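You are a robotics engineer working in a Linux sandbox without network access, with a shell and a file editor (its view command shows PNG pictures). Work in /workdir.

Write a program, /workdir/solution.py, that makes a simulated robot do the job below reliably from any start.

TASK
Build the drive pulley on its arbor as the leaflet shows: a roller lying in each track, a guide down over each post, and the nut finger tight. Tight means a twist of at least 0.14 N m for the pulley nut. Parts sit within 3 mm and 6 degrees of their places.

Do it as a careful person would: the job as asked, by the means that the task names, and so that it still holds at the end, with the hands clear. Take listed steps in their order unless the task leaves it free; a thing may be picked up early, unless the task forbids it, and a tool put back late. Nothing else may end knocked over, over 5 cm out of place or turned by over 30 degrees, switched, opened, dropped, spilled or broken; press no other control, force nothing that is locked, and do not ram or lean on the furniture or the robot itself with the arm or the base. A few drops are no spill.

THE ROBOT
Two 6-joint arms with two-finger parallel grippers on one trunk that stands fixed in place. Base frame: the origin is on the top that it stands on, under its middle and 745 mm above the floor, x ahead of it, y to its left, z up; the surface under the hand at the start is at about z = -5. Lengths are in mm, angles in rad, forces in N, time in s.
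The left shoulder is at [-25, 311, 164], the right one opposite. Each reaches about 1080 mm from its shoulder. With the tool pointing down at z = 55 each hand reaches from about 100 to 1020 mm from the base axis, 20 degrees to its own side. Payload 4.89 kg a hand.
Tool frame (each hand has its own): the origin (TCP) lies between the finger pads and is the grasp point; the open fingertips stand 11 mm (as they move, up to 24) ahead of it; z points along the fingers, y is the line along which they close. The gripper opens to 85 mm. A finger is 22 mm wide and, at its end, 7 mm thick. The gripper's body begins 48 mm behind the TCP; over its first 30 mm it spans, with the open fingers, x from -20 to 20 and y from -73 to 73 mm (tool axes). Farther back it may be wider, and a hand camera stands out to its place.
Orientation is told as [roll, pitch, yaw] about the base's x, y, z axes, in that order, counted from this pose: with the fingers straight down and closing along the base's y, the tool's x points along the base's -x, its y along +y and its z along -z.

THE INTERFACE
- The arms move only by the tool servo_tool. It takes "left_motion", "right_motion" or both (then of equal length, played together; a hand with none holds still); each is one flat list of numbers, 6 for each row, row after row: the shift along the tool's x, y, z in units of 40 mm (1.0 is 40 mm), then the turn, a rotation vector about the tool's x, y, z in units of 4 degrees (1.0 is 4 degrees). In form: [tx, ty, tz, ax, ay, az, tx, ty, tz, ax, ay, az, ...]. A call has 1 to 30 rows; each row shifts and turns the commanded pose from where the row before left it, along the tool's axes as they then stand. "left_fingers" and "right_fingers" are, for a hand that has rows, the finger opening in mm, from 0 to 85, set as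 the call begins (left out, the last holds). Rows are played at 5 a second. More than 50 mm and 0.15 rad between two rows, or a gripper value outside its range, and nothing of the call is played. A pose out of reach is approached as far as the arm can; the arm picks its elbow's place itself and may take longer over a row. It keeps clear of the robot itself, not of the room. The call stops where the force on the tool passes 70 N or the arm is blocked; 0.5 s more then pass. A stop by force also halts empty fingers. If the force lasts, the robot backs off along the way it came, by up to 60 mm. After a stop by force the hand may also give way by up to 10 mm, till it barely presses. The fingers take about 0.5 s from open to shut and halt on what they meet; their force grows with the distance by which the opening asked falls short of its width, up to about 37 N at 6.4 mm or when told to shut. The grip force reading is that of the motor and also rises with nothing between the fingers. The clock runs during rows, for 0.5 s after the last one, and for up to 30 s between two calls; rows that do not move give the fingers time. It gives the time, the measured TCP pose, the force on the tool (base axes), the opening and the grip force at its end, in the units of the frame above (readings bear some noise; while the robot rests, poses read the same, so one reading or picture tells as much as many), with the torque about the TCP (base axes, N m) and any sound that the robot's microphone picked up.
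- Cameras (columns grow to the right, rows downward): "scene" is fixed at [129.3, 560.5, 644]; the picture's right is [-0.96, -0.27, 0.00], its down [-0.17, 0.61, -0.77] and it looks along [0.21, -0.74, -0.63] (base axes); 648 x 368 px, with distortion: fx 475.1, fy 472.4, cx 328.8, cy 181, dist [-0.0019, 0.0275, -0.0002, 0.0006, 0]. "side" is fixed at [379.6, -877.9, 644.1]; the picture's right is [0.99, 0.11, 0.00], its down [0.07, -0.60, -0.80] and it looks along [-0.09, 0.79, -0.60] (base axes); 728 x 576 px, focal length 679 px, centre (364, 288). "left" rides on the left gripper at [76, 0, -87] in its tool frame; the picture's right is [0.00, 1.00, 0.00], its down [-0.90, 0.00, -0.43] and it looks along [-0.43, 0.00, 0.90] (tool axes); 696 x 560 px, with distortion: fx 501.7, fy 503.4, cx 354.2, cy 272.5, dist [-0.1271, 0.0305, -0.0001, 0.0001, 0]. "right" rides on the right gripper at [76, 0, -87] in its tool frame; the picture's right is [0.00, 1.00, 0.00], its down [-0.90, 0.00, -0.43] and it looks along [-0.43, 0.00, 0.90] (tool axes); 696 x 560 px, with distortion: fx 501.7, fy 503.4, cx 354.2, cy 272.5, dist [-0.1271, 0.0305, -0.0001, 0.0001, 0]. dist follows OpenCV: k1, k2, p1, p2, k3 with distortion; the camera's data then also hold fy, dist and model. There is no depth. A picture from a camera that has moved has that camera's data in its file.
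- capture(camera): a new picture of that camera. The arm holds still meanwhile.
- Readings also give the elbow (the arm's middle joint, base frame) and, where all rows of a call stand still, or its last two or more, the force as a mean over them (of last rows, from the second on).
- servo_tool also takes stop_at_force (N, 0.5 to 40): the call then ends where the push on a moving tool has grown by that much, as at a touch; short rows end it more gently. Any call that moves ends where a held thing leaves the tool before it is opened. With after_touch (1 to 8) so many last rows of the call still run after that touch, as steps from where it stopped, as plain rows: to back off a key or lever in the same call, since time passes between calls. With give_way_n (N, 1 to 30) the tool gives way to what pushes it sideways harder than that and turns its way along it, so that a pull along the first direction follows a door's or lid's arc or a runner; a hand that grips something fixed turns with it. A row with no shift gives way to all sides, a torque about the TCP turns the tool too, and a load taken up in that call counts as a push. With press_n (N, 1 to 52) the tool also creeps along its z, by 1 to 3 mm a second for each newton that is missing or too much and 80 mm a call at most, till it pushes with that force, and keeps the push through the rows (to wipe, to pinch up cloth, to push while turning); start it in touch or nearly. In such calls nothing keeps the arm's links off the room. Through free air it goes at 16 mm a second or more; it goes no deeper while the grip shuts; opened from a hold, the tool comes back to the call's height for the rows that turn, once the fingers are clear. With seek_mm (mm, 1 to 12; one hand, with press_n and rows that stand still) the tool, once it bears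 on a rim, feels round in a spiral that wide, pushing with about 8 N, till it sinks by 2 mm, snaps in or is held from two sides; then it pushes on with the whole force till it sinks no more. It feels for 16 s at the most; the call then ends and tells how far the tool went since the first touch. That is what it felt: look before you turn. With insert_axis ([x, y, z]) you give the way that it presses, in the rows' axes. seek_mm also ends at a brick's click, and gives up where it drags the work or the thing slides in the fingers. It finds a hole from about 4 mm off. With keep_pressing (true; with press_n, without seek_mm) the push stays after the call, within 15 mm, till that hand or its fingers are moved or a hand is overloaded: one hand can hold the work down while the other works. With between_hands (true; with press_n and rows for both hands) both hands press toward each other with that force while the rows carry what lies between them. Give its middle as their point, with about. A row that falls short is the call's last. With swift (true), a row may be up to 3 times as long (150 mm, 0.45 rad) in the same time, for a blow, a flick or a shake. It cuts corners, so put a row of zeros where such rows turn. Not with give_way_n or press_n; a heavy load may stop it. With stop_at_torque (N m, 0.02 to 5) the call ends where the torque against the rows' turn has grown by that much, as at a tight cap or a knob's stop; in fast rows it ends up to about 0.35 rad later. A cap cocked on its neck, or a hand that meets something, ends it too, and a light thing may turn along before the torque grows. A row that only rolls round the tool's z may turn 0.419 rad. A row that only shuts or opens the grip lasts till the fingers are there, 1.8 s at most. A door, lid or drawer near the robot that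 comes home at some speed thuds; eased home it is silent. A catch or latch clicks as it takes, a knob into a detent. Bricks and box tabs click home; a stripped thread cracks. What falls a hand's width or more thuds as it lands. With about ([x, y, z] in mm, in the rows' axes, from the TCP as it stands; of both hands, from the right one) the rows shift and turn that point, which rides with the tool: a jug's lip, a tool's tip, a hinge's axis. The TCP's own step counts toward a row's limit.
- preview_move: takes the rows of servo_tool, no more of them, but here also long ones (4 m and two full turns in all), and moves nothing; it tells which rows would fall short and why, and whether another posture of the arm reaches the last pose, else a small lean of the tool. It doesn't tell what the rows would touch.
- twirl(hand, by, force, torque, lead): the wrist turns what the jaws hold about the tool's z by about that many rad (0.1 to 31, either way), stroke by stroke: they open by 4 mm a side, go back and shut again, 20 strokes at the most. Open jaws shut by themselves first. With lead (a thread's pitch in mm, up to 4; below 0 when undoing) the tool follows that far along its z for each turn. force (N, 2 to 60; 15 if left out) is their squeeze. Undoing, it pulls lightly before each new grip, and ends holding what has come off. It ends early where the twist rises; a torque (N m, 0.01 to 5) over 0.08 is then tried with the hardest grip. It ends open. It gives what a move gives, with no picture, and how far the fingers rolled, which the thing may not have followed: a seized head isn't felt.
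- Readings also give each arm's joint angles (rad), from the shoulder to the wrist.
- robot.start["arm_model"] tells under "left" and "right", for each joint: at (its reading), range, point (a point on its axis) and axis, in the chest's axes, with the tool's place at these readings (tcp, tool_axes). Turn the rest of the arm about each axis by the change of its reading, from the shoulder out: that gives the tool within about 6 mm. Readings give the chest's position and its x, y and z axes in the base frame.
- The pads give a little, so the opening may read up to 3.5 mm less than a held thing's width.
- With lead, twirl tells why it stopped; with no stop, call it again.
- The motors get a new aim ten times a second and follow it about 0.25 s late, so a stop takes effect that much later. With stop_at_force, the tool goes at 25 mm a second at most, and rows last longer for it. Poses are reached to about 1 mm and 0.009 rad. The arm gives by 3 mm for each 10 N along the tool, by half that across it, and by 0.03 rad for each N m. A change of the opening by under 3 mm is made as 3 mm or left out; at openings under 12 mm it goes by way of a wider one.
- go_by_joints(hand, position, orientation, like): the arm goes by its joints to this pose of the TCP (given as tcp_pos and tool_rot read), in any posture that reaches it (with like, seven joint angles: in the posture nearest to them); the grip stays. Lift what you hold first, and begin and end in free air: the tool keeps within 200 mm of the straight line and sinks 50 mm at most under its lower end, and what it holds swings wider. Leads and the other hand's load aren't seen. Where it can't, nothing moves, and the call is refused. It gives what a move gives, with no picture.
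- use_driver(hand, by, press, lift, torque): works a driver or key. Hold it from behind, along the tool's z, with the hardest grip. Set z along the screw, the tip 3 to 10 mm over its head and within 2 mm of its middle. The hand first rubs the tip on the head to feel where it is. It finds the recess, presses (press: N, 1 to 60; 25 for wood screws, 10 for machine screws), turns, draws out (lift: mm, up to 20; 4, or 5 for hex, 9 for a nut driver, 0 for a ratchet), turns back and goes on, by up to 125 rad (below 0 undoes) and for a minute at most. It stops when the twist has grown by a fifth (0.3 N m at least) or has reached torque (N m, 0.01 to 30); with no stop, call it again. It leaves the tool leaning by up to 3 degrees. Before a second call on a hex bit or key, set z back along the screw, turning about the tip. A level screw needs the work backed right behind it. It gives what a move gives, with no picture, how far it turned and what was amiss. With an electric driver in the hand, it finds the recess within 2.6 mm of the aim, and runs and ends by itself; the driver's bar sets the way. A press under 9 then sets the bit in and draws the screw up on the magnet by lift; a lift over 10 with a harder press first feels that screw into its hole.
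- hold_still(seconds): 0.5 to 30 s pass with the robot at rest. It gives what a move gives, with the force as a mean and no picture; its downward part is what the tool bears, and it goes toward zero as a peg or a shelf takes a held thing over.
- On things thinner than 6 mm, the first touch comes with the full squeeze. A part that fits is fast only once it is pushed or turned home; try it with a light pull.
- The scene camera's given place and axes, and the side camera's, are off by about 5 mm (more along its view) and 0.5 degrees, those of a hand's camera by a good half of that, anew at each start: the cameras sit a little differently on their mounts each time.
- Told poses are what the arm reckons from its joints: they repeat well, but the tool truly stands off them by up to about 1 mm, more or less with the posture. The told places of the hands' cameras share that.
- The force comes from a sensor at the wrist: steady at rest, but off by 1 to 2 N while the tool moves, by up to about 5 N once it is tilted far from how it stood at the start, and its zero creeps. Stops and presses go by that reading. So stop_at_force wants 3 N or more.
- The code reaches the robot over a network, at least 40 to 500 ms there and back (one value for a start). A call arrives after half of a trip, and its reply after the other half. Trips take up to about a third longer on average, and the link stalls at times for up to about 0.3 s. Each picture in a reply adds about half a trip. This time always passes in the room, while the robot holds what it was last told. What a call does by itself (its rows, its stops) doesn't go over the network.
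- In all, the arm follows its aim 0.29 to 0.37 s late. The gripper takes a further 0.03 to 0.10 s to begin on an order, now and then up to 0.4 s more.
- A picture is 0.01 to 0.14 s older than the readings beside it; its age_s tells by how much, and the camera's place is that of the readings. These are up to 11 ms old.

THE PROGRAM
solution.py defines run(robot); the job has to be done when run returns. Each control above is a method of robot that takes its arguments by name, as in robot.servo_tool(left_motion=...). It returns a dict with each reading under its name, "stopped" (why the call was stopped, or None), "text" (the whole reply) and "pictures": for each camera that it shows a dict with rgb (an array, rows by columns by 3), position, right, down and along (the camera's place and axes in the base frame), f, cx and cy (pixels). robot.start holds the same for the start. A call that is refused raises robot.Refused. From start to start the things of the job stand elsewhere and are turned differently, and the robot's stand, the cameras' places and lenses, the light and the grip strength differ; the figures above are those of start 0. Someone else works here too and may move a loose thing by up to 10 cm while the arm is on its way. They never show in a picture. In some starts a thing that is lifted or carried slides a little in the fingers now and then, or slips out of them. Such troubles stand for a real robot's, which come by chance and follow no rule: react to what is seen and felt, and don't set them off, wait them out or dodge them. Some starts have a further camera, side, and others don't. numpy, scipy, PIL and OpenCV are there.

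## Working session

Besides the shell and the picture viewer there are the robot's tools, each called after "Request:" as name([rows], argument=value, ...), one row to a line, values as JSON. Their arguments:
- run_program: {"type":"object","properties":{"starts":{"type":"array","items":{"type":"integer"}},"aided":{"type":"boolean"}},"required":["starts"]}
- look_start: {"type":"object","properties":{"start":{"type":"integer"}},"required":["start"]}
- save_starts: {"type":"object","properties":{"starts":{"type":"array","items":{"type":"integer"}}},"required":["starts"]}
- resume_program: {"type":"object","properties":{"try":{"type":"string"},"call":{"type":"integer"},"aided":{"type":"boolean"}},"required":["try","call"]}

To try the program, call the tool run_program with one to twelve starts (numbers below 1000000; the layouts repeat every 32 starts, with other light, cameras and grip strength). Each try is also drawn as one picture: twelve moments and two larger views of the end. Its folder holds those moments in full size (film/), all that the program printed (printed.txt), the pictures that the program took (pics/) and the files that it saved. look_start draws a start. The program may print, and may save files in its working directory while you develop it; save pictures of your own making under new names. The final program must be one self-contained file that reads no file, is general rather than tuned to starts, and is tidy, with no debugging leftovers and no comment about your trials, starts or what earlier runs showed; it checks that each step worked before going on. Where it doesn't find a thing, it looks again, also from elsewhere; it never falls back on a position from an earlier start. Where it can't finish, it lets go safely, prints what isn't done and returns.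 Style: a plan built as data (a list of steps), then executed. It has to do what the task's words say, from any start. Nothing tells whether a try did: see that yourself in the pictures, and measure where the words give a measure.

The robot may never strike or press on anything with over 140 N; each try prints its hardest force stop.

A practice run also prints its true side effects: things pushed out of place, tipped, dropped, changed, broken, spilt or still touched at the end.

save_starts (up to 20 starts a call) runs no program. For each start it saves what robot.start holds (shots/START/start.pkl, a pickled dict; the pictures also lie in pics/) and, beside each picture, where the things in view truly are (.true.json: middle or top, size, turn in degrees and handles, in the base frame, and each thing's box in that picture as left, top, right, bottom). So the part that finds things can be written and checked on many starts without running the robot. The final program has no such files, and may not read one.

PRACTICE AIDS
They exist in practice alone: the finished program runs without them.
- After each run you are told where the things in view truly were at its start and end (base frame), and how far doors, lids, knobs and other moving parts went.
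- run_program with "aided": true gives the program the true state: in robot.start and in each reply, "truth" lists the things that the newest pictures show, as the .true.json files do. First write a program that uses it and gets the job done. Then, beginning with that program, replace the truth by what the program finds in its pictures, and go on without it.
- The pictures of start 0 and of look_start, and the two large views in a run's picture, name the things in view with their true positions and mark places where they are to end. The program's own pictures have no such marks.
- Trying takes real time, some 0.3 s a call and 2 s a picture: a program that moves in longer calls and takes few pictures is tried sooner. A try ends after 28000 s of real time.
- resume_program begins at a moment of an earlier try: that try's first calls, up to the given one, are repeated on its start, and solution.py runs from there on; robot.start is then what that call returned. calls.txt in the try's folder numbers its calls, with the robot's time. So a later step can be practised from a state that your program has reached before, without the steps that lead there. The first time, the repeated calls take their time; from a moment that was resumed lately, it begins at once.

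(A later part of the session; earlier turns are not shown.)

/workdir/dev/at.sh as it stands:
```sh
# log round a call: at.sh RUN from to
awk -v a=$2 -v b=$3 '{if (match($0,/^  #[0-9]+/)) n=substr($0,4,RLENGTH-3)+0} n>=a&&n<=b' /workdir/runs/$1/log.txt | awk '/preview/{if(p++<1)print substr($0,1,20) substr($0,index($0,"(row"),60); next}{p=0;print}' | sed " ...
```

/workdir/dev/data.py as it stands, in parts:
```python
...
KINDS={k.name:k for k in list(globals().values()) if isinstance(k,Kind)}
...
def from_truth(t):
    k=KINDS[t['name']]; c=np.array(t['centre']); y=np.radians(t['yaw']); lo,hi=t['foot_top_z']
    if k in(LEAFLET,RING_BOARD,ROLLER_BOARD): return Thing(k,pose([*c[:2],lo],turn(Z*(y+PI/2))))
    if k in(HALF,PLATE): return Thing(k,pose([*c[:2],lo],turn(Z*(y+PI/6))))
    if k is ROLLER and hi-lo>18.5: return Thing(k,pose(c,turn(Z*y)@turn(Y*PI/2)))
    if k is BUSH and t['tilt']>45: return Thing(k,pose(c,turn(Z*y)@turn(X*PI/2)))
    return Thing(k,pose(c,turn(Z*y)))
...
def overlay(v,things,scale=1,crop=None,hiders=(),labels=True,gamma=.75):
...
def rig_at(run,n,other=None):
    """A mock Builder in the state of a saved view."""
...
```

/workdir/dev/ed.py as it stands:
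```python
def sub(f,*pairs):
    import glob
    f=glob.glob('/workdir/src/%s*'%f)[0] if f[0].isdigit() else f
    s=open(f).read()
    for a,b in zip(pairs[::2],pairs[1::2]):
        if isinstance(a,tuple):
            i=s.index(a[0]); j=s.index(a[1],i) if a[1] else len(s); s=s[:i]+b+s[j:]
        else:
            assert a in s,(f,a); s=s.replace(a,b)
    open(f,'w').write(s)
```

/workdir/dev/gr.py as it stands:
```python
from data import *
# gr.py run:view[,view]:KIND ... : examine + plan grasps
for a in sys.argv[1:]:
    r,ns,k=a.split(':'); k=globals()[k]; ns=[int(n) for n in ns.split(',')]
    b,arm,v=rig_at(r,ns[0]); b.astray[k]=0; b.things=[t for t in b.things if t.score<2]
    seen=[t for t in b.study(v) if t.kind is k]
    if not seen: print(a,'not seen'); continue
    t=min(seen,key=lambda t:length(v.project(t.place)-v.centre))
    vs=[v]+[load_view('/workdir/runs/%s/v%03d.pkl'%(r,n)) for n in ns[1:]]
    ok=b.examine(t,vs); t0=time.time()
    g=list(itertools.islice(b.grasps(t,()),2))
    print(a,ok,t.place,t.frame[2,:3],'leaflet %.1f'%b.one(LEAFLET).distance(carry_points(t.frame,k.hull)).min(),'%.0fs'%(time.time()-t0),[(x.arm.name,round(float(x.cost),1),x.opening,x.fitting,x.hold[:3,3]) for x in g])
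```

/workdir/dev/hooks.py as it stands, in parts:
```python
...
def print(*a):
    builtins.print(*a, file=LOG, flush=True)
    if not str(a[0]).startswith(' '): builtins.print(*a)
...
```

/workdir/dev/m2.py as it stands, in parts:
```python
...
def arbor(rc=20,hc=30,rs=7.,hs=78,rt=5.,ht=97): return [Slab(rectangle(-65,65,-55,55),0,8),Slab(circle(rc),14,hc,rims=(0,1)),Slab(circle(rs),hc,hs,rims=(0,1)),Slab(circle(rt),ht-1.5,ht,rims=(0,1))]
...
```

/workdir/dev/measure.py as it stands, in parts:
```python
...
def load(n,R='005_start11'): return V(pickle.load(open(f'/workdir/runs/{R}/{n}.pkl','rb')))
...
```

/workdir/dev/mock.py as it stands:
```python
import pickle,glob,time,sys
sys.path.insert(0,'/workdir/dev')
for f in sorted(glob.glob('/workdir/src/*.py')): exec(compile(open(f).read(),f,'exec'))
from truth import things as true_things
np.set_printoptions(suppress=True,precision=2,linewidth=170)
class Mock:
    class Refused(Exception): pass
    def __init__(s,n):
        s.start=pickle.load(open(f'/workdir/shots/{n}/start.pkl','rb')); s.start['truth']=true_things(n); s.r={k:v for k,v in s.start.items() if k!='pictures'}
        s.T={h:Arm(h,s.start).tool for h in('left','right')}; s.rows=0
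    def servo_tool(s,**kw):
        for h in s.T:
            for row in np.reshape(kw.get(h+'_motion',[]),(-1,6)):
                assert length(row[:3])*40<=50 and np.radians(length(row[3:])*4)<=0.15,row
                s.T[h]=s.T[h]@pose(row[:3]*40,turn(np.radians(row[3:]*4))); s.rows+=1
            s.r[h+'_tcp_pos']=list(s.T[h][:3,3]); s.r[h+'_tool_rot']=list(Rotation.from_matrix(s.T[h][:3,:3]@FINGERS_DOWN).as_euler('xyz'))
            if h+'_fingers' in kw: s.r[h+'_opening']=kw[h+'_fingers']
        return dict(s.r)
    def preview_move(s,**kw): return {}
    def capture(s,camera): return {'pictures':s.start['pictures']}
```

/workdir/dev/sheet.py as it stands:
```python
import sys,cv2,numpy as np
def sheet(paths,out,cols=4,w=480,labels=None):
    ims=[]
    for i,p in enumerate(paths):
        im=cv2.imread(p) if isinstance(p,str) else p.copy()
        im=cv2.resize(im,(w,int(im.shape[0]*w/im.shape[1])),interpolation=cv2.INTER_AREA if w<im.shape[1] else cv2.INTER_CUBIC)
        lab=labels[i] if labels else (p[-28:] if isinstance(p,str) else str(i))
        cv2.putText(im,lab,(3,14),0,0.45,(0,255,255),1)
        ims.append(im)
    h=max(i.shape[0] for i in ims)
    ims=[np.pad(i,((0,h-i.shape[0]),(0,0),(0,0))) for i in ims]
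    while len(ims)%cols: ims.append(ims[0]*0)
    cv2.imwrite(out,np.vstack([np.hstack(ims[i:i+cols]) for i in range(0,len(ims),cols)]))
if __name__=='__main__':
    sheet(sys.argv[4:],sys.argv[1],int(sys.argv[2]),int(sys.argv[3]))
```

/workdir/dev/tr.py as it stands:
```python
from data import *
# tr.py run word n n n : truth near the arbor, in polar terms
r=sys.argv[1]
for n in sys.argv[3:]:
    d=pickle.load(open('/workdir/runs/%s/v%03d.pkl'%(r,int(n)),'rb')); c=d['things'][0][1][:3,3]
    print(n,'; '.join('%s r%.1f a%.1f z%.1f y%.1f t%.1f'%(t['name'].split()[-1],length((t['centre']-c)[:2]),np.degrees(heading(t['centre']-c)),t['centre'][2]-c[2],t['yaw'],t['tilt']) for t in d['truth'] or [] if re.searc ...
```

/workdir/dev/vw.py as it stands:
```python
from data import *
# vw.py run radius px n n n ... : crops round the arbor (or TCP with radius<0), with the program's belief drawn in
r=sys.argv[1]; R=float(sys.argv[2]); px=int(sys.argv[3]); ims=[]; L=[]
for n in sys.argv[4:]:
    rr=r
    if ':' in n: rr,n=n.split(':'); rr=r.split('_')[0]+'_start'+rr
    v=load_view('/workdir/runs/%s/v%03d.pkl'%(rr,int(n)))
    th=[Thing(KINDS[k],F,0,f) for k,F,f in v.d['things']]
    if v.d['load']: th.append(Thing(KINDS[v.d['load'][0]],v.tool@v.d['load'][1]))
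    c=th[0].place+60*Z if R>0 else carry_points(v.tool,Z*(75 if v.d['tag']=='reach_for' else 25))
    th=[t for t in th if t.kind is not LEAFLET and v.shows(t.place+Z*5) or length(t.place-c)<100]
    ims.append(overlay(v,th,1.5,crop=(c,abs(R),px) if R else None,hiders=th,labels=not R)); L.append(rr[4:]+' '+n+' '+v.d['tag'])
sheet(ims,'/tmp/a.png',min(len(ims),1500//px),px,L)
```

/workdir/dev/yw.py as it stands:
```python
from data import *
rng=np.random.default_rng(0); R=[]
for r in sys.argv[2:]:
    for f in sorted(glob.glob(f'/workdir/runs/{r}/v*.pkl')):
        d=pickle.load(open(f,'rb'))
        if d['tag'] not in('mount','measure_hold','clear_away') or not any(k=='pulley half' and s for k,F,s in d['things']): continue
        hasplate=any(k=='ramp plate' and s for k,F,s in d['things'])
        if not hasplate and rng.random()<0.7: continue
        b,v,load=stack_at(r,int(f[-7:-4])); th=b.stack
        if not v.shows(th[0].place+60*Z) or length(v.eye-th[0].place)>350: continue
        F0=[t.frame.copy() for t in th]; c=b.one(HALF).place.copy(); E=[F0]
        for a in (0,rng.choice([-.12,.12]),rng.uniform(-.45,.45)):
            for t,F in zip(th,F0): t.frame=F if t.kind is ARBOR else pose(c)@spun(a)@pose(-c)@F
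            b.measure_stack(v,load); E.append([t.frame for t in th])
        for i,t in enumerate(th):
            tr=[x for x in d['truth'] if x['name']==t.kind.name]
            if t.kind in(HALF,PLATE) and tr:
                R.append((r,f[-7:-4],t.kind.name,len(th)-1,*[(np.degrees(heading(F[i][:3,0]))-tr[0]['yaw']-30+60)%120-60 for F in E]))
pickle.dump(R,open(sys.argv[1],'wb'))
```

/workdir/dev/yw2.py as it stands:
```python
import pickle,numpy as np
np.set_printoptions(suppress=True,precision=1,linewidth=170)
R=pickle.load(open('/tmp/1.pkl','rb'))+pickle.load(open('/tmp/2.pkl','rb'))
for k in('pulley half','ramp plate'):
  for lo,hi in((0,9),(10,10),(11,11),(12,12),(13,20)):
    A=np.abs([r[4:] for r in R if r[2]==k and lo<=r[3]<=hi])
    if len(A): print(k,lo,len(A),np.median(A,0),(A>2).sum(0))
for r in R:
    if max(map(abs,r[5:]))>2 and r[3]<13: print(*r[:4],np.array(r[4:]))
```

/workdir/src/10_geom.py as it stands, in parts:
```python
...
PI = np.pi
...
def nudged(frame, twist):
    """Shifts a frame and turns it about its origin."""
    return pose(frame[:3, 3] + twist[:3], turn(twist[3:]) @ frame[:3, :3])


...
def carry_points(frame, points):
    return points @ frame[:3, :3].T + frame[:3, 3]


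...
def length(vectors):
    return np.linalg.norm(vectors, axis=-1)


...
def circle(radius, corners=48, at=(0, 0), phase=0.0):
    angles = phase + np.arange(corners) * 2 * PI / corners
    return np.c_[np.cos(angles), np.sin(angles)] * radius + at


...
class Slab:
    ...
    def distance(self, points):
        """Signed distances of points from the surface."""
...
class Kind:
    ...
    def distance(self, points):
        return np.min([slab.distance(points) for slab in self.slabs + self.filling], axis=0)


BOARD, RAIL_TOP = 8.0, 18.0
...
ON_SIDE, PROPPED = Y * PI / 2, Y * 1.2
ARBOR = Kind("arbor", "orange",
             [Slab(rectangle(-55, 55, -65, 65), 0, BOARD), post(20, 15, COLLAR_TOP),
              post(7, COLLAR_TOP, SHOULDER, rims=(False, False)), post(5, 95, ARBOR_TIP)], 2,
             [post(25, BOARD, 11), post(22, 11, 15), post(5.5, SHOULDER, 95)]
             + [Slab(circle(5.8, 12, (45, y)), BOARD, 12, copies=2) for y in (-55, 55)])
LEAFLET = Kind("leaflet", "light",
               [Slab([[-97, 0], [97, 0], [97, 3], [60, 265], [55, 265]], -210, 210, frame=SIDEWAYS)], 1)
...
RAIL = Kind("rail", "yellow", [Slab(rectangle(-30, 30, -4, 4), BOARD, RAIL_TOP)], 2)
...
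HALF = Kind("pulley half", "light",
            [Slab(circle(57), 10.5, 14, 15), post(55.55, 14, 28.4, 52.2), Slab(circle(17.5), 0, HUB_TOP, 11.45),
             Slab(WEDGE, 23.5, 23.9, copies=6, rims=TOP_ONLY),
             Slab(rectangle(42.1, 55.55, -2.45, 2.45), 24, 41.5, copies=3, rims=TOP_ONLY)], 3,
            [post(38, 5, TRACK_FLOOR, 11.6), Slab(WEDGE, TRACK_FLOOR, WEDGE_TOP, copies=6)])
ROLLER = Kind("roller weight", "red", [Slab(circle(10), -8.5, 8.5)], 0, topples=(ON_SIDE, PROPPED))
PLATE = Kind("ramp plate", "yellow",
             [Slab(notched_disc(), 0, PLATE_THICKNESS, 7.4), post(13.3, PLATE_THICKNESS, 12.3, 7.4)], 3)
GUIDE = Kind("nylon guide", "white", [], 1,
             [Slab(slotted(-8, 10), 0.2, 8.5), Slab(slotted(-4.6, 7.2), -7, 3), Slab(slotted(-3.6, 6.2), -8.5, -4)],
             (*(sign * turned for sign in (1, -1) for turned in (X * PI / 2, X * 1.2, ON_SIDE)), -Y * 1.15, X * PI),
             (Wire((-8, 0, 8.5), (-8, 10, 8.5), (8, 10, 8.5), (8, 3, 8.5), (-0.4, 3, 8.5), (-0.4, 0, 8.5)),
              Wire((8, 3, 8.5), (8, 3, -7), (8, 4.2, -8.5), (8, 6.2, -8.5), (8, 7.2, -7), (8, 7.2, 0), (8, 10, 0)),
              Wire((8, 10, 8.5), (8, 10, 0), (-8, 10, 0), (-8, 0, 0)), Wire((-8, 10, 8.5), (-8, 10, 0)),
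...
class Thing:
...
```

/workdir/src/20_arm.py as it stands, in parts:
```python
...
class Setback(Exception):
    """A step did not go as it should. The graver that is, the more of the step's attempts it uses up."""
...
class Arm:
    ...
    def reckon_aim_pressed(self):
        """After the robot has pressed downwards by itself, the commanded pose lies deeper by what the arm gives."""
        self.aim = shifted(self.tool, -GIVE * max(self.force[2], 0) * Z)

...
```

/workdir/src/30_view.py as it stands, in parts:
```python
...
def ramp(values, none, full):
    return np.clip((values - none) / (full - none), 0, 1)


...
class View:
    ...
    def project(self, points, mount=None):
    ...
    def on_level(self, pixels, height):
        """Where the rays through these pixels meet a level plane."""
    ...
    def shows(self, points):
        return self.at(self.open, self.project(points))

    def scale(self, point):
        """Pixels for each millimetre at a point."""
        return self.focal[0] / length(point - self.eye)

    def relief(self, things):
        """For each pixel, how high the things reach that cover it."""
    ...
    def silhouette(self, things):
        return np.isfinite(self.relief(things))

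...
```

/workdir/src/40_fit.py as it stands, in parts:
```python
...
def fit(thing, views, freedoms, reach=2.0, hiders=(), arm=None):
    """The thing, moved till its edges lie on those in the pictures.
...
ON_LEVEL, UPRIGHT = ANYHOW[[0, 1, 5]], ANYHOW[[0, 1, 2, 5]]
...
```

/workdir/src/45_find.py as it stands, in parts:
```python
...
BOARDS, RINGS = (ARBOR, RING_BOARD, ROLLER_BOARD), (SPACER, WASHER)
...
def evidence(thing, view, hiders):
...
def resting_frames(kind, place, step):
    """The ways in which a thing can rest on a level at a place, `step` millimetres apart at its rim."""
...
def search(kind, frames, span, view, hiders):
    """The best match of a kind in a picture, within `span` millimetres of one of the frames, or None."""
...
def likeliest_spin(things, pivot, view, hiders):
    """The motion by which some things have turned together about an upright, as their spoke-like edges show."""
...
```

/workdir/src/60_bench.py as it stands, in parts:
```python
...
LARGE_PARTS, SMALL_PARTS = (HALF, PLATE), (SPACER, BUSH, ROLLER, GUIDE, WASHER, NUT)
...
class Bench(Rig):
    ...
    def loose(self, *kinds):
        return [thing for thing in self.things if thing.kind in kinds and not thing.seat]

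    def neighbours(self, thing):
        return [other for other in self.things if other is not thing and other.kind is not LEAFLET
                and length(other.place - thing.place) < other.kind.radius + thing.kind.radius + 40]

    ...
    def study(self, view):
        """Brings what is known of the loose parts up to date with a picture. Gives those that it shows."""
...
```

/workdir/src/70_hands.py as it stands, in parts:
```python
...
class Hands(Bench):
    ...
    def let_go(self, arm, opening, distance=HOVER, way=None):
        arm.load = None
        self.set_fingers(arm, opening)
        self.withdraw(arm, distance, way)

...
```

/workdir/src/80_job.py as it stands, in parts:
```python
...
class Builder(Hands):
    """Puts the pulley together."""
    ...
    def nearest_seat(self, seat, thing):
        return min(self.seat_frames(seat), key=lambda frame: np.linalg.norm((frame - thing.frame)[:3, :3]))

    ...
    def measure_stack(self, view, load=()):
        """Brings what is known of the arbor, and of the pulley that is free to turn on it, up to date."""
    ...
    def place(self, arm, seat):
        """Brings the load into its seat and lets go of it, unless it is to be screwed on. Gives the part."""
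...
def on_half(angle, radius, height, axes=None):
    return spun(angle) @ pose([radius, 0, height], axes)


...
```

```bash
cd /workdir/dev; cat > p3.py <<'E'
from ed import sub
sub('80',('    def measure_stack(','    def place('),'''    def measure_stack(self, view, load=()):
        """Brings what is known of the arbor, and of the pulley that is free to turn on it, up to date."""
        pulley = [thing for thing in self.stack if thing.kind in (HALF, ROLLER, PLATE, GUIDE)]
        self.refit((ARBOR,), view, load, 1.5, 0)
        if pulley:
            self.refit(LARGE_PARTS, view, load, 3.5, 0)
            spin = likeliest_spin(pulley, pulley[0].place, view, load)
            for thing in pulley:
                thing.frame = spin @ thing.frame
            for reach in (3, 1.2):
                self.refit(LARGE_PARTS, view, load, reach, 0.07)

    def refit(self, kinds, view, load, reach, spin):
        """Fits these kinds in the stack to a picture; the small parts go along."""
        for thing in self.stack:
            if thing.kind in kinds:
                freedoms = ON_LEVEL * [0.1, 0.1, 0, 0, 0, spin]
                thing.frame = fit(thing, [view], freedoms, reach, self.neighbours(thing) + list(load)).frame
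            elif thing.kind in SMALL_PARTS:
                thing.frame = self.nearest_seat(thing.seat, thing)

''')
E
./py p3.py; time (./py yw.py /tmp/1.pkl 027_start1{6,7,8,9} 027_start22 026_start21 & ./py yw.py /tmp/2.pkl 027_start2{6,7,9} 027_start31 026_start1{0,3}; wait); ./py yw2.py
```

```text
pulley half 0 79 [0.3 0.3 0.3 0.3] [2 2 2 2]
pulley half 10 33 [0.4 0.3 0.3 0.3] [6 4 4 3]
pulley half 11 28 [0.2 0.2 0.3 0.2] [3 0 0 0]
pulley half 12 26 [0.3 0.3 0.4 0.3] [0 0 0 0]
pulley half 13 70 [0.4 0.4 0.4 0.4] [0 1 1 1]
ramp plate 10 33 [0.4 0.3 0.2 0.2] [9 1 1 0]
ramp plate 11 28 [0.3 0.3 0.3 0.3] [3 0 0 0]
ramp plate 12 26 [0.4 0.4 0.4 0.4] [1 0 0 0]
ramp plate 13 70 [0.9 0.8 0.7 0.7] [10  8  8  9]
027_start18 095 pulley half 10 [ 5.9 -2.9 -2.9 -1. ]
027_start18 097 pulley half 10 [ 8.1 -3.1 -3.1 -3.2]
027_start18 104 pulley half 10 [ 6.1 -5.5 -5.4 -5.5]
027_start29 047 pulley half 3 [  0.5 -55.3   7.2 -55.3]
027_start29 082 pulley half 9 [ 0.9 -2.6 -2.7 -2.7]
027_start29 084 ramp plate 10 [2.6 4.1 4.  0.4]
027_start29 085 pulley half 10 [ 0.9 -4.6 -4.6 -4.1]
real	1m23.228s
user	2m36.699s
sys	0m0.658s
```

```bash
cd /workdir/dev; python vw.py 027_start29 70 375 47 82 84 85
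```

```text
(no output)
```

View /tmp/a.png

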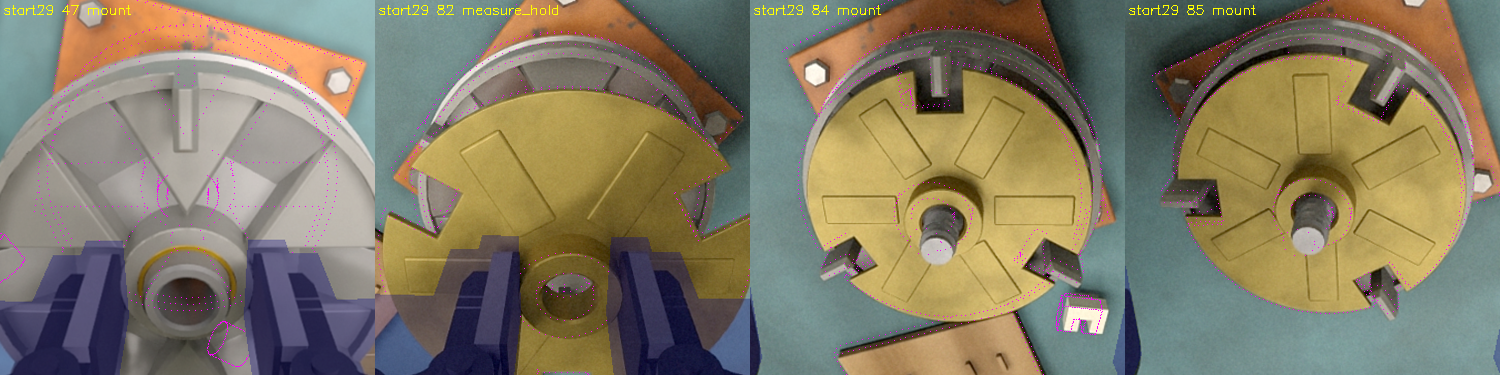

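```bash
cd /workdir; sh dev/at.sh 027_start29 192 222 190 | grep -v "^ > take\|^ > fetch\|^ > place" | head -70; grep -n -A28 "view 82 " runs/027_start29/log.txt | cut -c1-180
```

```text
  #192 right 30 {'saf': 5.0} [350.4, -133.1, 105.5] F [0.4, -0.7, 0.7] o 27.9  9 : TOUCH 
  #193 right 28 {'press_n': 38} [350.1, -132.6, 71.6] F [-7.3, -2.9, 35.5] o 34.8  
  #194 right 8  [349.4, -133.3, 133.3] F [0.3, -0.6, -4.3] o 34.8  
  view 47 right mount
 > measure_stack arbor [-0.88  0.28  0.  ] -0.1 pulley half [ 0.16 -0.02  0.  ] 0.4
 > sits pulley half False m 0.07 c 0.50 off [-0.79  0.62  0.  ]
  #197 right 14 {'right': 85.0} [350.8, -148.7, 113.2] F [0.2, -0.6, 0.1] o 84.8  
  view 48 right mount
 > measure_stack arbor [-0.13 -0.23  0.  ] -0.2 pulley half [-0.83  1.23  0.  ] 0.7
 > sits pulley half True m 0.52 c 0.68 off [-0.85 -0.89  0.  ]
 > mount pulley half ==============================
  #200 right 7 {'right': 85.0} [424.9, -192.7, 136.5] F [1.0, -1.6, 0.0] o 84.8  
  view 49 right fetch
 > study guide[ 358 -245   -2]0.88 roller[ 475 -241   -1]0.90 roller[ 425 -225   -2]0.87 roller[464 -91  -2]0.86 nut[ 459 -162   -5]0.81
  #203 right 24  [321.5, -726.0, 353.0] F [0.4, -0.2, 0.2] o 84.8  
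  #205 left 30 {'left': 31.0} [689.8, 301.1, 350.2] F [0.4, -0.3, -0.7] o 31.6  
  #206 left 25 {'left': 31.0} [419.8, -222.1, 74.8] F [0.3, 0.0, -0.1] o 31.6  
  view 50 left reach_for
 > locate roller weight [ 425.08 -224.97    2.53] up [-0.94 -0.33 -0.06] 0.69
  #209 left 4 {'left': 31.0} [422.6, -222.4, 79.1] F [-0.1, -0.3, -0.6] o 31.6  
  view 51 left reach_for
 > locate roller weight [ 425.11 -224.85    2.41] up [-0.82 -0.57 -0.07] 0.69
  #212 left 30  [354.7, 716.0, 339.2] F [0.2, -0.7, -0.6] o 31.6  
  #213 left 2  [323.5, 725.8, 351.0] F [0.0, -0.4, -0.4] o 31.6  
  #215 right 30 {'right': 31.0} [422.9, -222.2, 79.1] F [0.2, -1.0, 0.6] o 31.2  
  view 52 right reach_for
 > locate roller weight [ 425.47 -224.94    1.52] up [-0.95 -0.3   0.03] 0.90
 > reach_for roller weight [ 425.3  -225.13    1.4 ] moved [ 0.4  -0.18  3.3 ] [-13.5 -11.2  -2. ] foot 3.3 m 0.90 ('right', (3.1), 31, True)
  #218 right 4 {'right': 31.0} [434.2, -235.7, 57.6] F [-0.2, -0.6, 0.0] o 31.2  
  #219 right 10 {'saf': 5.0} [428.5, -228.3, 28.7] F [-0.3, -0.7, 0.1] o 31.2  
  #220 right 3 {'right': 10.0} [428.5, -228.3, 28.7] F [-0.3, -0.6, 0.5] o 17.2  
  #221 right 4  [428.5, -228.4, 59.0] F [-0.3, -0.9, -0.7] o 16.8  
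437:  view 82 left measure_hold eye [305. -65. 217.]
438- > measure_hold cpu 0.0 [-0.45  1.18  0.  ] [ 0.   0.  -0.1]
439- > measure_stack cpu 0.1 arbor [-0.16  0.21  0.  ] 0.6 pulley half [0.72 0.46 0.  ] 0.8
440-  #371 servo_tool left 1  [346.6, -130.7, 126.8] F [-0.5, -0.3, -2.4] o 26.8 t 713.7  
441-  #372 servo_tool left 30 {'stop_at_force': 5.0} [346.7, -130.9, 114.8] F [-0.4, 0.0, -1.5] o 26.8 t 716.9 stopped in row 12 (left hand): TOUCH 
442- > sink cpu 0.0 False off goal [ 0.36 -0.41 31.06]
443-  #373 servo_tool left 3 {'press_n': 10, 'seek_mm': 3} [349.3, -133.7, 85.5] F [-0.2, -0.3, 0.3] o 26.8 t 722.8 stopped in row 3 (left hand): it sank and bears again, or is hel
444-  #374 servo_tool left 4 {'stop_at_force': 5.0} [349.4, -133.7, 85.6] F [-0.3, -0.3, -2.2] o 26.8 t 724.2 stopped in row 4 (left hand): TOUCH 
445- > sink cpu 0.0 True off goal [0.1  0.   1.86]
446-  #375 servo_tool left 3 {'left_fingers': 36.8} [349.5, -133.7, 85.8] F [-0.3, -0.1, -0.2] o 37.2 t 725.8  
447-  #376 servo_tool left 6  [349.6, -133.8, 133.4] F [-0.2, 0.0, -0.8] o 37.2 t 727.8  
448- > place cpu 0.2
449-  view 83 left mount eye [306. -69. 220.]
450- > measure_stack cpu 0.1 arbor [-0.29  0.04  0.  ] -0.0 pulley half [ 1.65 -0.21  0.  ] -0.5 ramp plate [-0.8  -1.04  0.  ] 1.9
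451- > sits cpu 0.2 ramp plate False m 0.31 c 0.66 off [-0.13  1.58  0.  ]
452-  #379 servo_tool left 12 {'left_fingers': 85.0} [363.7, -125.2, 148.5] F [0.1, 0.3, -0.1] o 85.2 t 731.8  
453-  view 84 left mount eye [413. -60. 232.]
454- > measure_stack cpu 0.1 arbor [0.37 0.1  0.  ] -0.3 pulley half [-0.78 -0.92  0.  ] -0.3 ramp plate [ 0.33 -0.62  0.  ] 1.9
455- > sits cpu 0.2 ramp plate False m 0.11 c 0.61 off [0.53 2.09 0.  ]
456-  #382 servo_tool left 15 {'left_fingers': 85.0} [353.1, -149.1, 148.0] F [-0.3, 0.6, -1.0] o 85.2 t 736.4  
457-  view 85 left mount eye [ 418. -198.  231.]
458- > measure_stack cpu 0.1 arbor [ 0.06 -0.16  0.  ] -0.1 pulley half [-1.46  0.56  0.  ] -0.1 ramp plate [ 0.38 -1.22  0.  ] -2.1
459- > sits cpu 0.2 ramp plate True m 0.64 c 0.85 off [-0.03  0.76  0.  ]
460- > mount cpu 1.8 ramp plate ==============================
461-  #385 servo_tool left 11 {'left_fingers': 85.0} [185.4, 103.1, 135.0] F [0.9, -2.1, -2.3] o 85.2 t 740.1  
462-  view 86 left fetch eye [215.  88. 247.]
463- > study cpu 0.7 guide[213  85  -3]0.88
464-  #388 servo_tool left 23 {'left_fingers': 34.0} [213.3, 85.1, 73.1] F [-0.3, -0.3, -0.6] o 34.1 t 747.5  
465-  view 87 left reach_for eye [177. 154. 160.]
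```

```bash
cd /workdir; for r in runs/02[567]_*; do echo -n "${r#runs/}: "; awk '/> calibrate/{match($0,/\[[^]]*\]/); s=substr($0,RSTART+1,RLENGTH-2); n=split(s,a," "); T=a[3]} /press_n.: (38|52)/{match($0,/\[[^]]*\]/); s=substr($0,RSTART+1,RLENGTH-2); split(s,a,","); match($0,/F \[.* o [0-9.]*/); printf " %.1f %s%s;", a[3]-T-84.3, substr($0,RSTART,RLENGTH), /stopped/?" S":""} END{print ""}' $r/log.txt; done | tr -d ',' 
```

```text
025_start11:  0.1 F [-8.5 7.3 37.8] o 26.5;
025_start14:  -0.4 F [-8.9 -6.8 39.0] o 27.3;
025_start15: 
025_start20:  -0.1 F [-4.5 7.1 38.3] o 26.1;
025_start23:  -0.2 F [-8.2 8.4 38.5] o 26.5;
025_start24:  -0.4 F [-8.2 -5.5 36.8] o 25.2;
025_start25:  -0.3 F [-7.0 -1.4 35.6] o 27.2;
025_start28:  0.0 F [-7.2 7.7 36.6] o 26.5;
025_start30:  0.9 F [-10.4 -4.0 38.9] o 25.2;
025_start4:  0.3 F [-6.2 -6.2 36.5] o 26.7;
025_start7:  -0.1 F [-7.1 -3.6 37.6] o 27.6;
025_start8: 
026_start10:  -1.1 F [-4.0 -1.1 38.7] o 26.5;
026_start12: 
026_start13:  -1.1 F [-8.1 -5.5 38.2] o 27.3;
026_start16:  -0.2 F [-10.3 -5.5 37.9] o 25.2;
026_start17: 
026_start18: 
026_start19: 
026_start21:  -0.4 F [-5.5 -7.7 39.7] o 26.0;
026_start65:  -0.8 F [-5.1 -4.9 37.6] o 26.8;
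026_start9:  -0.2 F [-8.7 -6.9 37.6] o 25.2;
027_start15:  -3.1 F [-11.7 -5.6 39.5] o 28.0;
027_start16:  0.3 F [-10.4 -5.0 38.3] o 25.6;
027_start17:  0.5 F [-6.4 -7.8 36.0] o 26.4;
027_start18:  -0.8 F [-6.6 -5.6 37.4] o 25.9;
027_start19:  -0.0 F [-8.0 -5.8 38.4] o 26.4;
027_start22:  -0.0 F [-7.9 -8.6 38.3] o 25.2;
027_start23: 
027_start26:  0.2 F [-5.7 -4.3 38.4] o 26.4;
027_start27:  0.3 F [-10.6 -6.4 38.5] o 26.4;
027_start29:  -0.8 F [-7.3 -2.9 35.5] o 34.8;
027_start31:  0.0 F [-7.8 -0.1 36.4] o 27.3;
027_start8:  -0.4 F [-5.6 7.3 38.9] o 27.4;
```

```bash
cd /workdir/dev; cat > p4.py <<'E'
from ed import sub
sub('80','''            arm.reckon_aim_pressed()
            proud = arm.tool[2, 3] - tool[2, 3]
''','''            arm.reckon_aim_pressed()
            proud = arm.tool[2, 3] - tool[2, 3]
            if arm.opening > opening + 2.5:
                self.let_go(arm, opening + 20, tool[2, 3] + height + 10 - arm.aim[2, 3])
                raise Setback(f"the fingertips slid off the {part.kind.name}")
''','''on_half(k * 2 * PI / 3, 41.5, 36.8), turns=1, push=7,''','''on_half(k * 2 * PI / 3, 41.5, 36.2), turns=1, release=(-3, 3.5), push=7,
           ''')
sub('50','self.calibrated = {}','self.calibrated = []')
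sub('60','self.calibrated[arm] = measured.place - arbor.place','self.calibrated.append(arm)')
E
./py p4.py; grep -n -A3 "Seat(GUIDE" ../src/80_job.py; cat s1.py; ./py tr.py 027_start16 'half|plate|guide|nut|washer|bush|spacer' 96;  ./py tr.py 027_start19 'half|plate|guide|nut|washer|bush|spacer' 96
```

```text
266:       Seat(GUIDE, HALF, on_half(k * 2 * PI / 3, 41.5, 36.2), turns=1, release=(-3, 3.5), push=7,
267-            finish=Builder.press_home))
268-      for k in range(3)],
269-    ("put the washer on", Builder.mount, Seat(WASHER, ARBOR, pose(81.3 * Z), release=(-4, 7))),
from data import *
import collections
R=collections.defaultdict(list)
seats=[s[2] for s in PLAN if len(s)>2]
for f in sorted(glob.glob('/workdir/runs/02[45]_*/v*.pkl')):
    d=pickle.load(open(f,'rb'))
    if d['tag'] not in('mount','clear_away'): continue
    b,arm,v=rig_at(f.split('/')[3],int(f[-7:-4])); st=[t for t in b.things if t.seat]
    for t,s in zip(st,seats): t.seat=s
    cases=[st[-1]] if st else []
    if d['tag']=='clear_away': cases=[t for t in st if t.kind in(PLATE,GUIDE,NUT)]
    if len(st)<len(seats): s=seats[len(st)]; cases.append(Thing(s.kind,b.seat_frames(s)[0],seat=s))
    for part in cases:
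        others,seat=b.neighbours(part),b.nearest_seat(part.seat,part)
        found=fit(Thing(part.kind,seat),[v],0.3*ON_LEVEL,2,others); e=evidence(found,v,others)
        true=any(t['name']==part.kind.name and length(np.array(t['centre'][:2])-seat[:2,3])<4 and abs(t['foot_top_z'][0]-found.foot)<4 for t in d['truth'])
        R[part.kind.name,true].append((e.edges,e.all_round,e.standing_out,e.in_sight,length(found.place-seat[:3,3])))
pickle.dump(dict(R),open('/tmp/R.pkl','wb'))
for k in sorted(R):
    a=np.sort(np.array(R[k]),0); a=a[:4] if k[1] else a[::-1][:4]
    print(k,len(R[k]),'edges',a[:,0],'round',a[:,1],'col',a[:,2],'sight',a[:2,3],'off %.1f'%np.max(np.array(R[k])[:,4]))
96 ring r0.8 a112.5 z32.7 y153.0 t0.0; bush r0.8 a112.5 z51.7 y150.0 t0.0; half r0.8 a112.5 z55.7 y114.0 t0.0; plate r0.8 a112.5 z74.7 y-5.0 t0.0; washer r0.8 a112.5 z82.7 y-33.0 t0.0; guide r40.4 a-94.7 z71.7 y-96.0 t0.
96 ring r1.5 a-133.0 z31.7 y-98.0 t0.0; bush r1.1 a-172.9 z50.7 y15.0 t0.0; half r0.1 a-113.1 z54.7 y-112.0 t0.0; plate r1.1 a-172.9 z74.7 y-112.0 t0.0; washer r1.1 a-92.8 z81.7 y-113.0 t0.0; guide r41.6 a-81.8 z70.7 y-8
```

```bash
cd /workdir/dev; cat > p5.py <<'E'
from ed import sub
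sub('80','''41.5, 36.2), turns=1, release=(-3, 3.5), push=7,
            finish=Builder.press_home))
      for k in range(3)],''','''41.5, 36.8), turns=1, release=(-3, 3), push=7,
            finish=Builder.press_home)) for k in range(3)],''')
sub('30','''"orange": ramp(warm, 0.25, 0.38) * ramp(blue + 0.5 * warm, -0.05, -0.2),''','''"orange": ramp(warm, 0.22, 0.33) * ramp(blue, -0.05, -0.18),''')
E
./py p5.py; cat > rb.py <<'E'
from data import *
import collections
# recognition benchmark: rb.py part(0/1) outfile [kindword]
if not os.path.exists('/tmp/rb_list.pkl'):
    L=[]; cnt=collections.Counter()
    for r in sorted(os.listdir('/workdir/runs'),reverse=True):
        st=r.split('_')[1]
        if int(r[:3])<22: continue
        for f in sorted(glob.glob(f'/workdir/runs/{r}/v*.pkl'))[:130]:
            d=pickle.load(open(f,'rb'))
            if d['tag'] not in('survey','fetch','make_room') or not d['truth'] or 'things' not in d: continue
            if r in('027_start15','027_start29') and d['arm']=='left': continue
            far=d['picture']['position'][2]>380
            ks=[(st,d['arm'],far,t['name']) for t in d['truth'] if t['name'] in KINDS and KINDS[t['name']] in SMALL_PARTS+LARGE_PARTS and t['foot_top_z'][0]<20]
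            if any(cnt[k]<(1 if far else 2) for k in ks): L.append(f); cnt.update(set(ks))
    pickle.dump(L,open('/tmp/rb_list.pkl','wb')); print(len(L)); sys.exit()
L=pickle.load(open('/tmp/rb_list.pkl','rb'))[int(sys.argv[1])::2]; R=[]; FP=[]; t0=time.time()
for f in L:
    r,n=f.split('/')[3],int(f[-7:-4]); b,arm,v=rig_at(r,n)
    b.things=[t for t in b.things if t.seat or t.kind not in SMALL_PARTS+(RAIL,)]
    seen=b.study(v); tr=[from_truth(t) for t in v.d['truth'] if t['name'] in KINDS and KINDS[t['name']] in SMALL_PARTS+LARGE_PARTS]
    for t in tr:
        s=v.silhouette([t])
        if t.foot>20 or not v.shows(carry_points(t.frame,t.kind.hull)).all() or (s&(v.relief([o for o in tr+b.loose(ARBOR,LEAFLET) if o is not t])>t.top+2)).sum()>0.1*s.sum(): continue
        m=[x.score for x in seen if x.kind is t.kind and length(v.project(x.place)-v.project(t.place))<8*v.scale(t.place)]
        e=evidence(fit(t,[v],ON_LEVEL,3),v,[])
        R.append((r,n,arm.name[0],t.kind.name,length(t.place-v.eye),max(m,default=0),e.all_round,e.standing_out,t.place))
    FP+=[(r,n,arm.name[0],x.kind.name,x.score,x.place) for x in seen if not any(x.kind is t.kind and length(v.project(x.place)-v.project(t.place))<12*v.scale(t.place) for t in tr)]
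pickle.dump((R,FP,time.time()-t0),open(sys.argv[2],'wb'))
E
cat > rb2.py <<'E'
import pickle,sys,numpy as np,collections
D=[pickle.load(open('/tmp/%s%d.pkl'%(sys.argv[1],k),'rb')) for k in (0,1)]; R=D[0][0]+D[1][0]; FP=D[0][1]+D[1][1]
print('time',D[0][2],D[1][2])
for k in sorted({r[3] for r in R}):
    o=[k[-12:]]
    for lo,hi in((0,300),(300,400),(400,560)):
        a=np.array([r[5] for r in R if r[3]==k and lo<r[4]<=hi]); o.append('%d/%d'%((a==0).sum(),len(a)))
    f=np.array([r[4] for r in FP if r[3]==k]); print(*o,'FP',len(f),(f>.5).sum(),(f>.65).sum())
    if len(sys.argv)>2: print('    ',*['%s:%d%s(e%.2f c%.2f)'%(r[0].replace('_start','_'),r[1],r[2],r[6],r[7]) for r in R if r[3]==k and r[4]<330 and not r[5]][:8])
E
cat > rb.sh <<'E'
./py rb.py 0 /tmp/${1}0.pkl & ./py rb.py 1 /tmp/${1}1.pkl; wait; ./py rb2.py $1 v
E
./py rb.py
```

```text
155
```

```bash
cd /workdir/dev; python -c "
import pickle,collections
L=pickle.load(open('/tmp/rb_list.pkl','rb')); print(len(L),collections.Counter(f.split('/')[3] for f in L))
d=pickle.load(open('/workdir/runs/027_start16/v040.pkl','rb')); print(d['tag'],d['picture']['position'],[t['name'] for t in d['truth']])"
```

```text
155 Counter({'027_start23': 6, '026_start65': 6, '026_start12': 6, '025_start7': 6, '025_start4': 6, '027_start31': 5, '027_start27': 5, '027_start26': 5, '027_start19': 5, '027_start18': 5, '027_start16': 5, '026_start9': 5, '026_start13': 5, '025_start30': 5, '025_start28': 5, '025_start20': 5, '025_start11': 5, '024_start5': 5, '024_start3': 5, '024_start0': 5, '025_start24': 4, '027_start8': 3, '027_start29': 3, '027_start22': 3, '027_start17': 3, '027_start15': 3, '026_start21': 3, '026_start19': 3, '026_start18': 3, '026_start10': 3, '025_start25': 3, '025_start15': 3, '025_start14': 3, '024_start6':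 3, '023_start5': 3, '022_start2': 3, '023_start3': 1})
mount [ 295.3 -156.9  226. ] ['black spacer ring', 'steel bush', 'pulley half', 'ramp plate', 'pulley washer', 'roller weight', 'roller weight', 'roller weight', 'roller weight', 'roller weight', 'roller weight', 'nylon guide', 'nylon guide', 'nylon guide', 'pulley nut', 'ring board']
```

```bash
cd /workdir/dev; rm /tmp/rb_list.pkl; python - <<'E'
from ed import sub
sub('/workdir/dev/rb.py',"""and t['foot_top_z'][0]<20]
""","""and t['foot_top_z'][0]<20 and vis(t,d['picture'],far)]
""","if not os.path.exists(","""def vis(t,p,far):
    x,y,z=np.array([p['right'],p['down'],p['along']])@(np.array(t['centre'])-p['position'])
    return abs(x/z)<0.55 and -0.45<y/z<0.1 and length(np.array([x,y,z]))<(560 if far else 330)
if not os.path.exists(""")
E
./py rb.py; time sh rb.sh a
```

```text
563
Still running in the background as job /tmp/bash_jobs.1000/803dc0f14fba (pid 7883).
```

```bash
cat /tmp/bash_jobs.1000/803dc0f14fba/stdout
```

```text
563
time 864.0544493198395 833.8936996459961
 spacer ring 2/71 0/14 0/52 FP 0 0 0
     027_8:33l(e0.45 c0.78) 026_12:72l(e0.59 c0.84)
nylon guide 1/209 0/72 2/185 FP 0 0 0
     027_31:28r(e0.60 c0.32)
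pulley half 0/48 0/4 0/51 FP 0 0 0
    
pulley nut 0/96 0/37 0/79 FP 10 2 0
    
ulley washer 0/92 0/15 0/61 FP 4 0 0
    
ramp plate 0/32 0/19 0/48 FP 0 0 0
    
oller weight 1/348 0/114 0/333 FP 0 0 0
     025_11:23r(e0.98 c0.48)
steel bush 2/93 0/4 1/55 FP 33 3 0
     027_22:30r(e0.71 c0.79) 025_24:27r(e0.79 c0.50)
```

```bash
cd /workdir/dev; cat > rb3.py <<'E'
from data import *
D=[pickle.load(open('/tmp/%s%d.pkl'%(sys.argv[1],k),'rb')) for k in (0,1)]; R=D[0][0]+D[1][0]; FP=D[0][1]+D[1][1]
C=[(r[0],r[1],r[3],r[8]) for r in R if r[4]<560 and not r[5]]+[(r[0],r[1],'FP '+r[3],r[5]) for r in FP if r[4]>.5]
ims=[];L=[]
for r,n,k,c in C[:15]:
    b,arm,v=rig_at(r,n); b.things=[t for t in b.things if t.seat or t.kind not in SMALL_PARTS+(RAIL,)]; seen=b.study(v)
    ims.append(overlay(v,[t for t in seen if length(t.place-c)<80],1.5,crop=(c,50,300))); L.append('%s %d %s'%(r[9:],n,k))
sheet(ims,'/tmp/a.png',5,300,L)
E
./py rb3.py a
```

```text
(no output)
```

View /tmp/a.png

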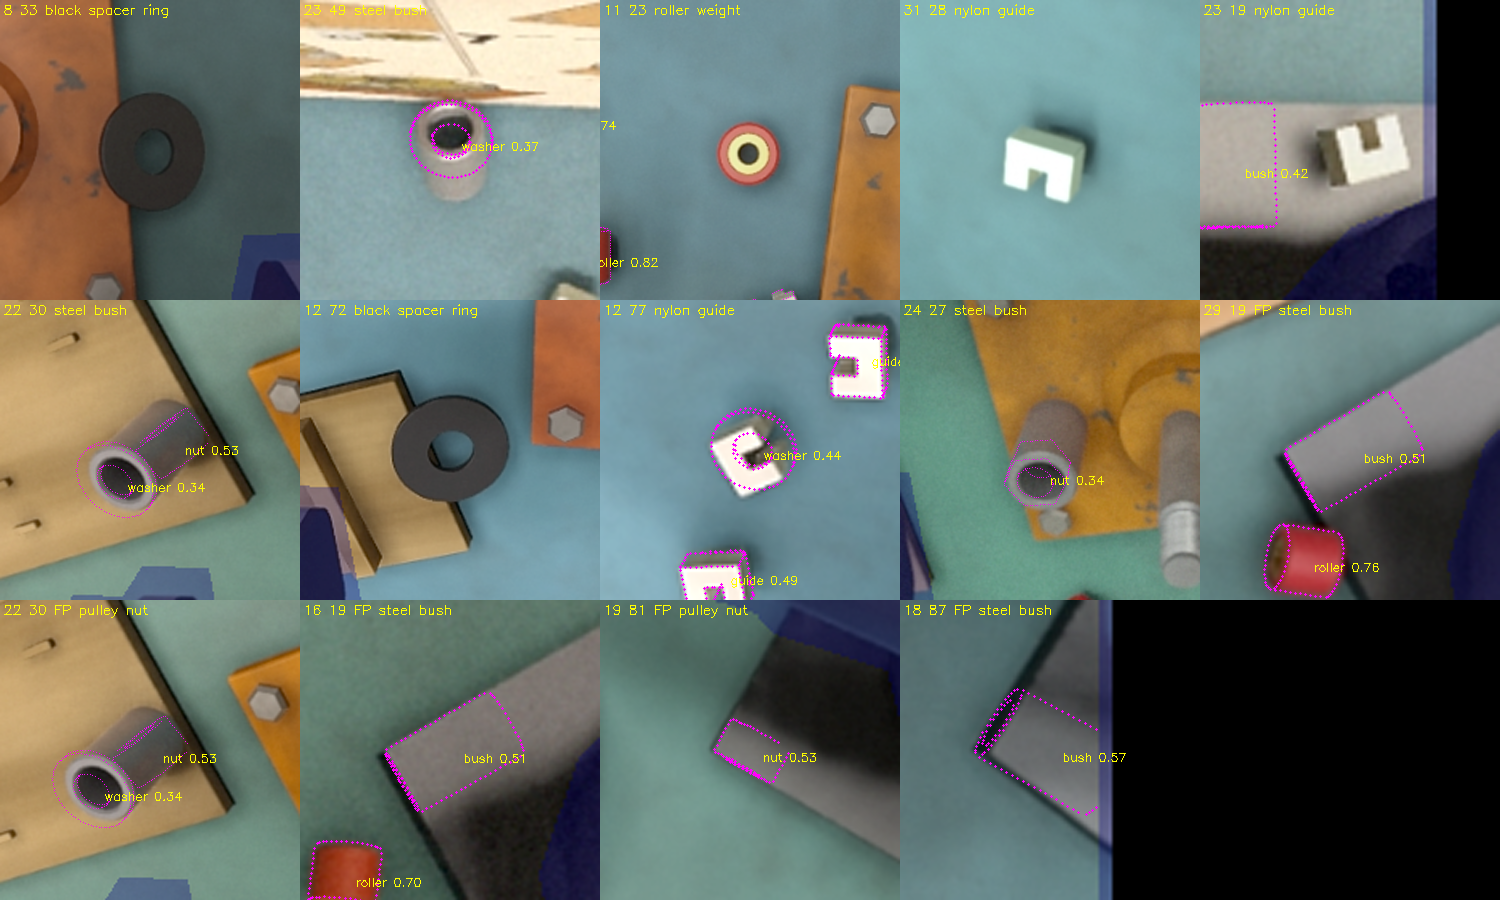

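```bash
cd /workdir/dev; cat > p6.py <<'E'
from ed import sub
sub('45',('''            support = level
''','''    kept, taken ='''),'''            to_board = min([thing.distance(spot - 9 * Z) for thing in hiders if thing.kind in BOARDS], default=np.inf)
            supports = [(0, to_board > -3.5), (BOARD, to_board < 15), (RAIL_TOP - 3, to_board < 0 and kind in RINGS)]
            for height in itertools.compress(*zip(*supports)):
                place = view.on_level(view.project(spot), level + max(13, height + 8))
                frames = resting_frames(kind, np.r_[place[:2], level + height], 2.6 + kind.radius / 25)
                found.append(search(kind, frames, 3 + 0.6 * kind.radius, view, hiders))
''',
('''    ray, fits = views[0].eye''','''        for freedoms, reach in (UPRIGHT, 4)'''),'''    ray, fits = views[0].eye - thing.place, []
    doubts = [np.r_[ray * rise / ray[2], 0, 0, 0] for rise in (0, 7, -7, 14, -14, 21)]
    for doubt in doubts + [np.r_[0, 0, 0, tilt, 0] for tilt in circle(0.45, 6)]:
        found = Thing(thing.kind, nudged(thing.frame, doubt))
''')
sub('10','''17.2, 7.5)], 0, topples=(ON_SIDE, PROPPED))''','''17.2, 7.5)], 0, topples=(ON_SIDE, PROPPED, LEANING))''',
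'''-8.5, 8.5)], 0, topples=(ON_SIDE, PROPPED))''','''-8.5, 8.5)], 0, topples=(ON_SIDE, PROPPED, LEANING))''',
'''6, topples=(ON_SIDE,))''','''6, topples=(ON_SIDE, LEANING))''',
'ON_SIDE, PROPPED = Y * PI / 2, Y * 1.2','ON_SIDE, PROPPED, LEANING = Y * PI / 2, Y * 1.2, Y * 0.7')
E
./py p6.py; ./py rb3.py a; ./py gr.py 027_start23:52,53:BUSH 027_start23:53,54:BUSH 027_start23:48,54:BUSH 027_start23:54,52:BUSH
```

```text
027_start23:52,53:BUSH False [502.05  -1.71   7.7 ] [-1.    0.    0.01] leaflet -0.9 1s [('left', 13.9, 36, False, array([ 0. ,  0. , 19.4])), ('left', 14.6, 36, False, array([-0. , -0. , 19.4]))]
027_start23:53,54:BUSH False [499.52  -2.9   13.48] [-0.93 -0.    0.37] leaflet 5.5 2s [('left', 21.6, 36, False, array([ 6.5,  0. , 22.4])), ('left', 25.9, 36, False, array([ 6.5,  0. , 24.9]))]
027_start23:48,54:BUSH not seen
027_start23:54,52:BUSH not seen
```

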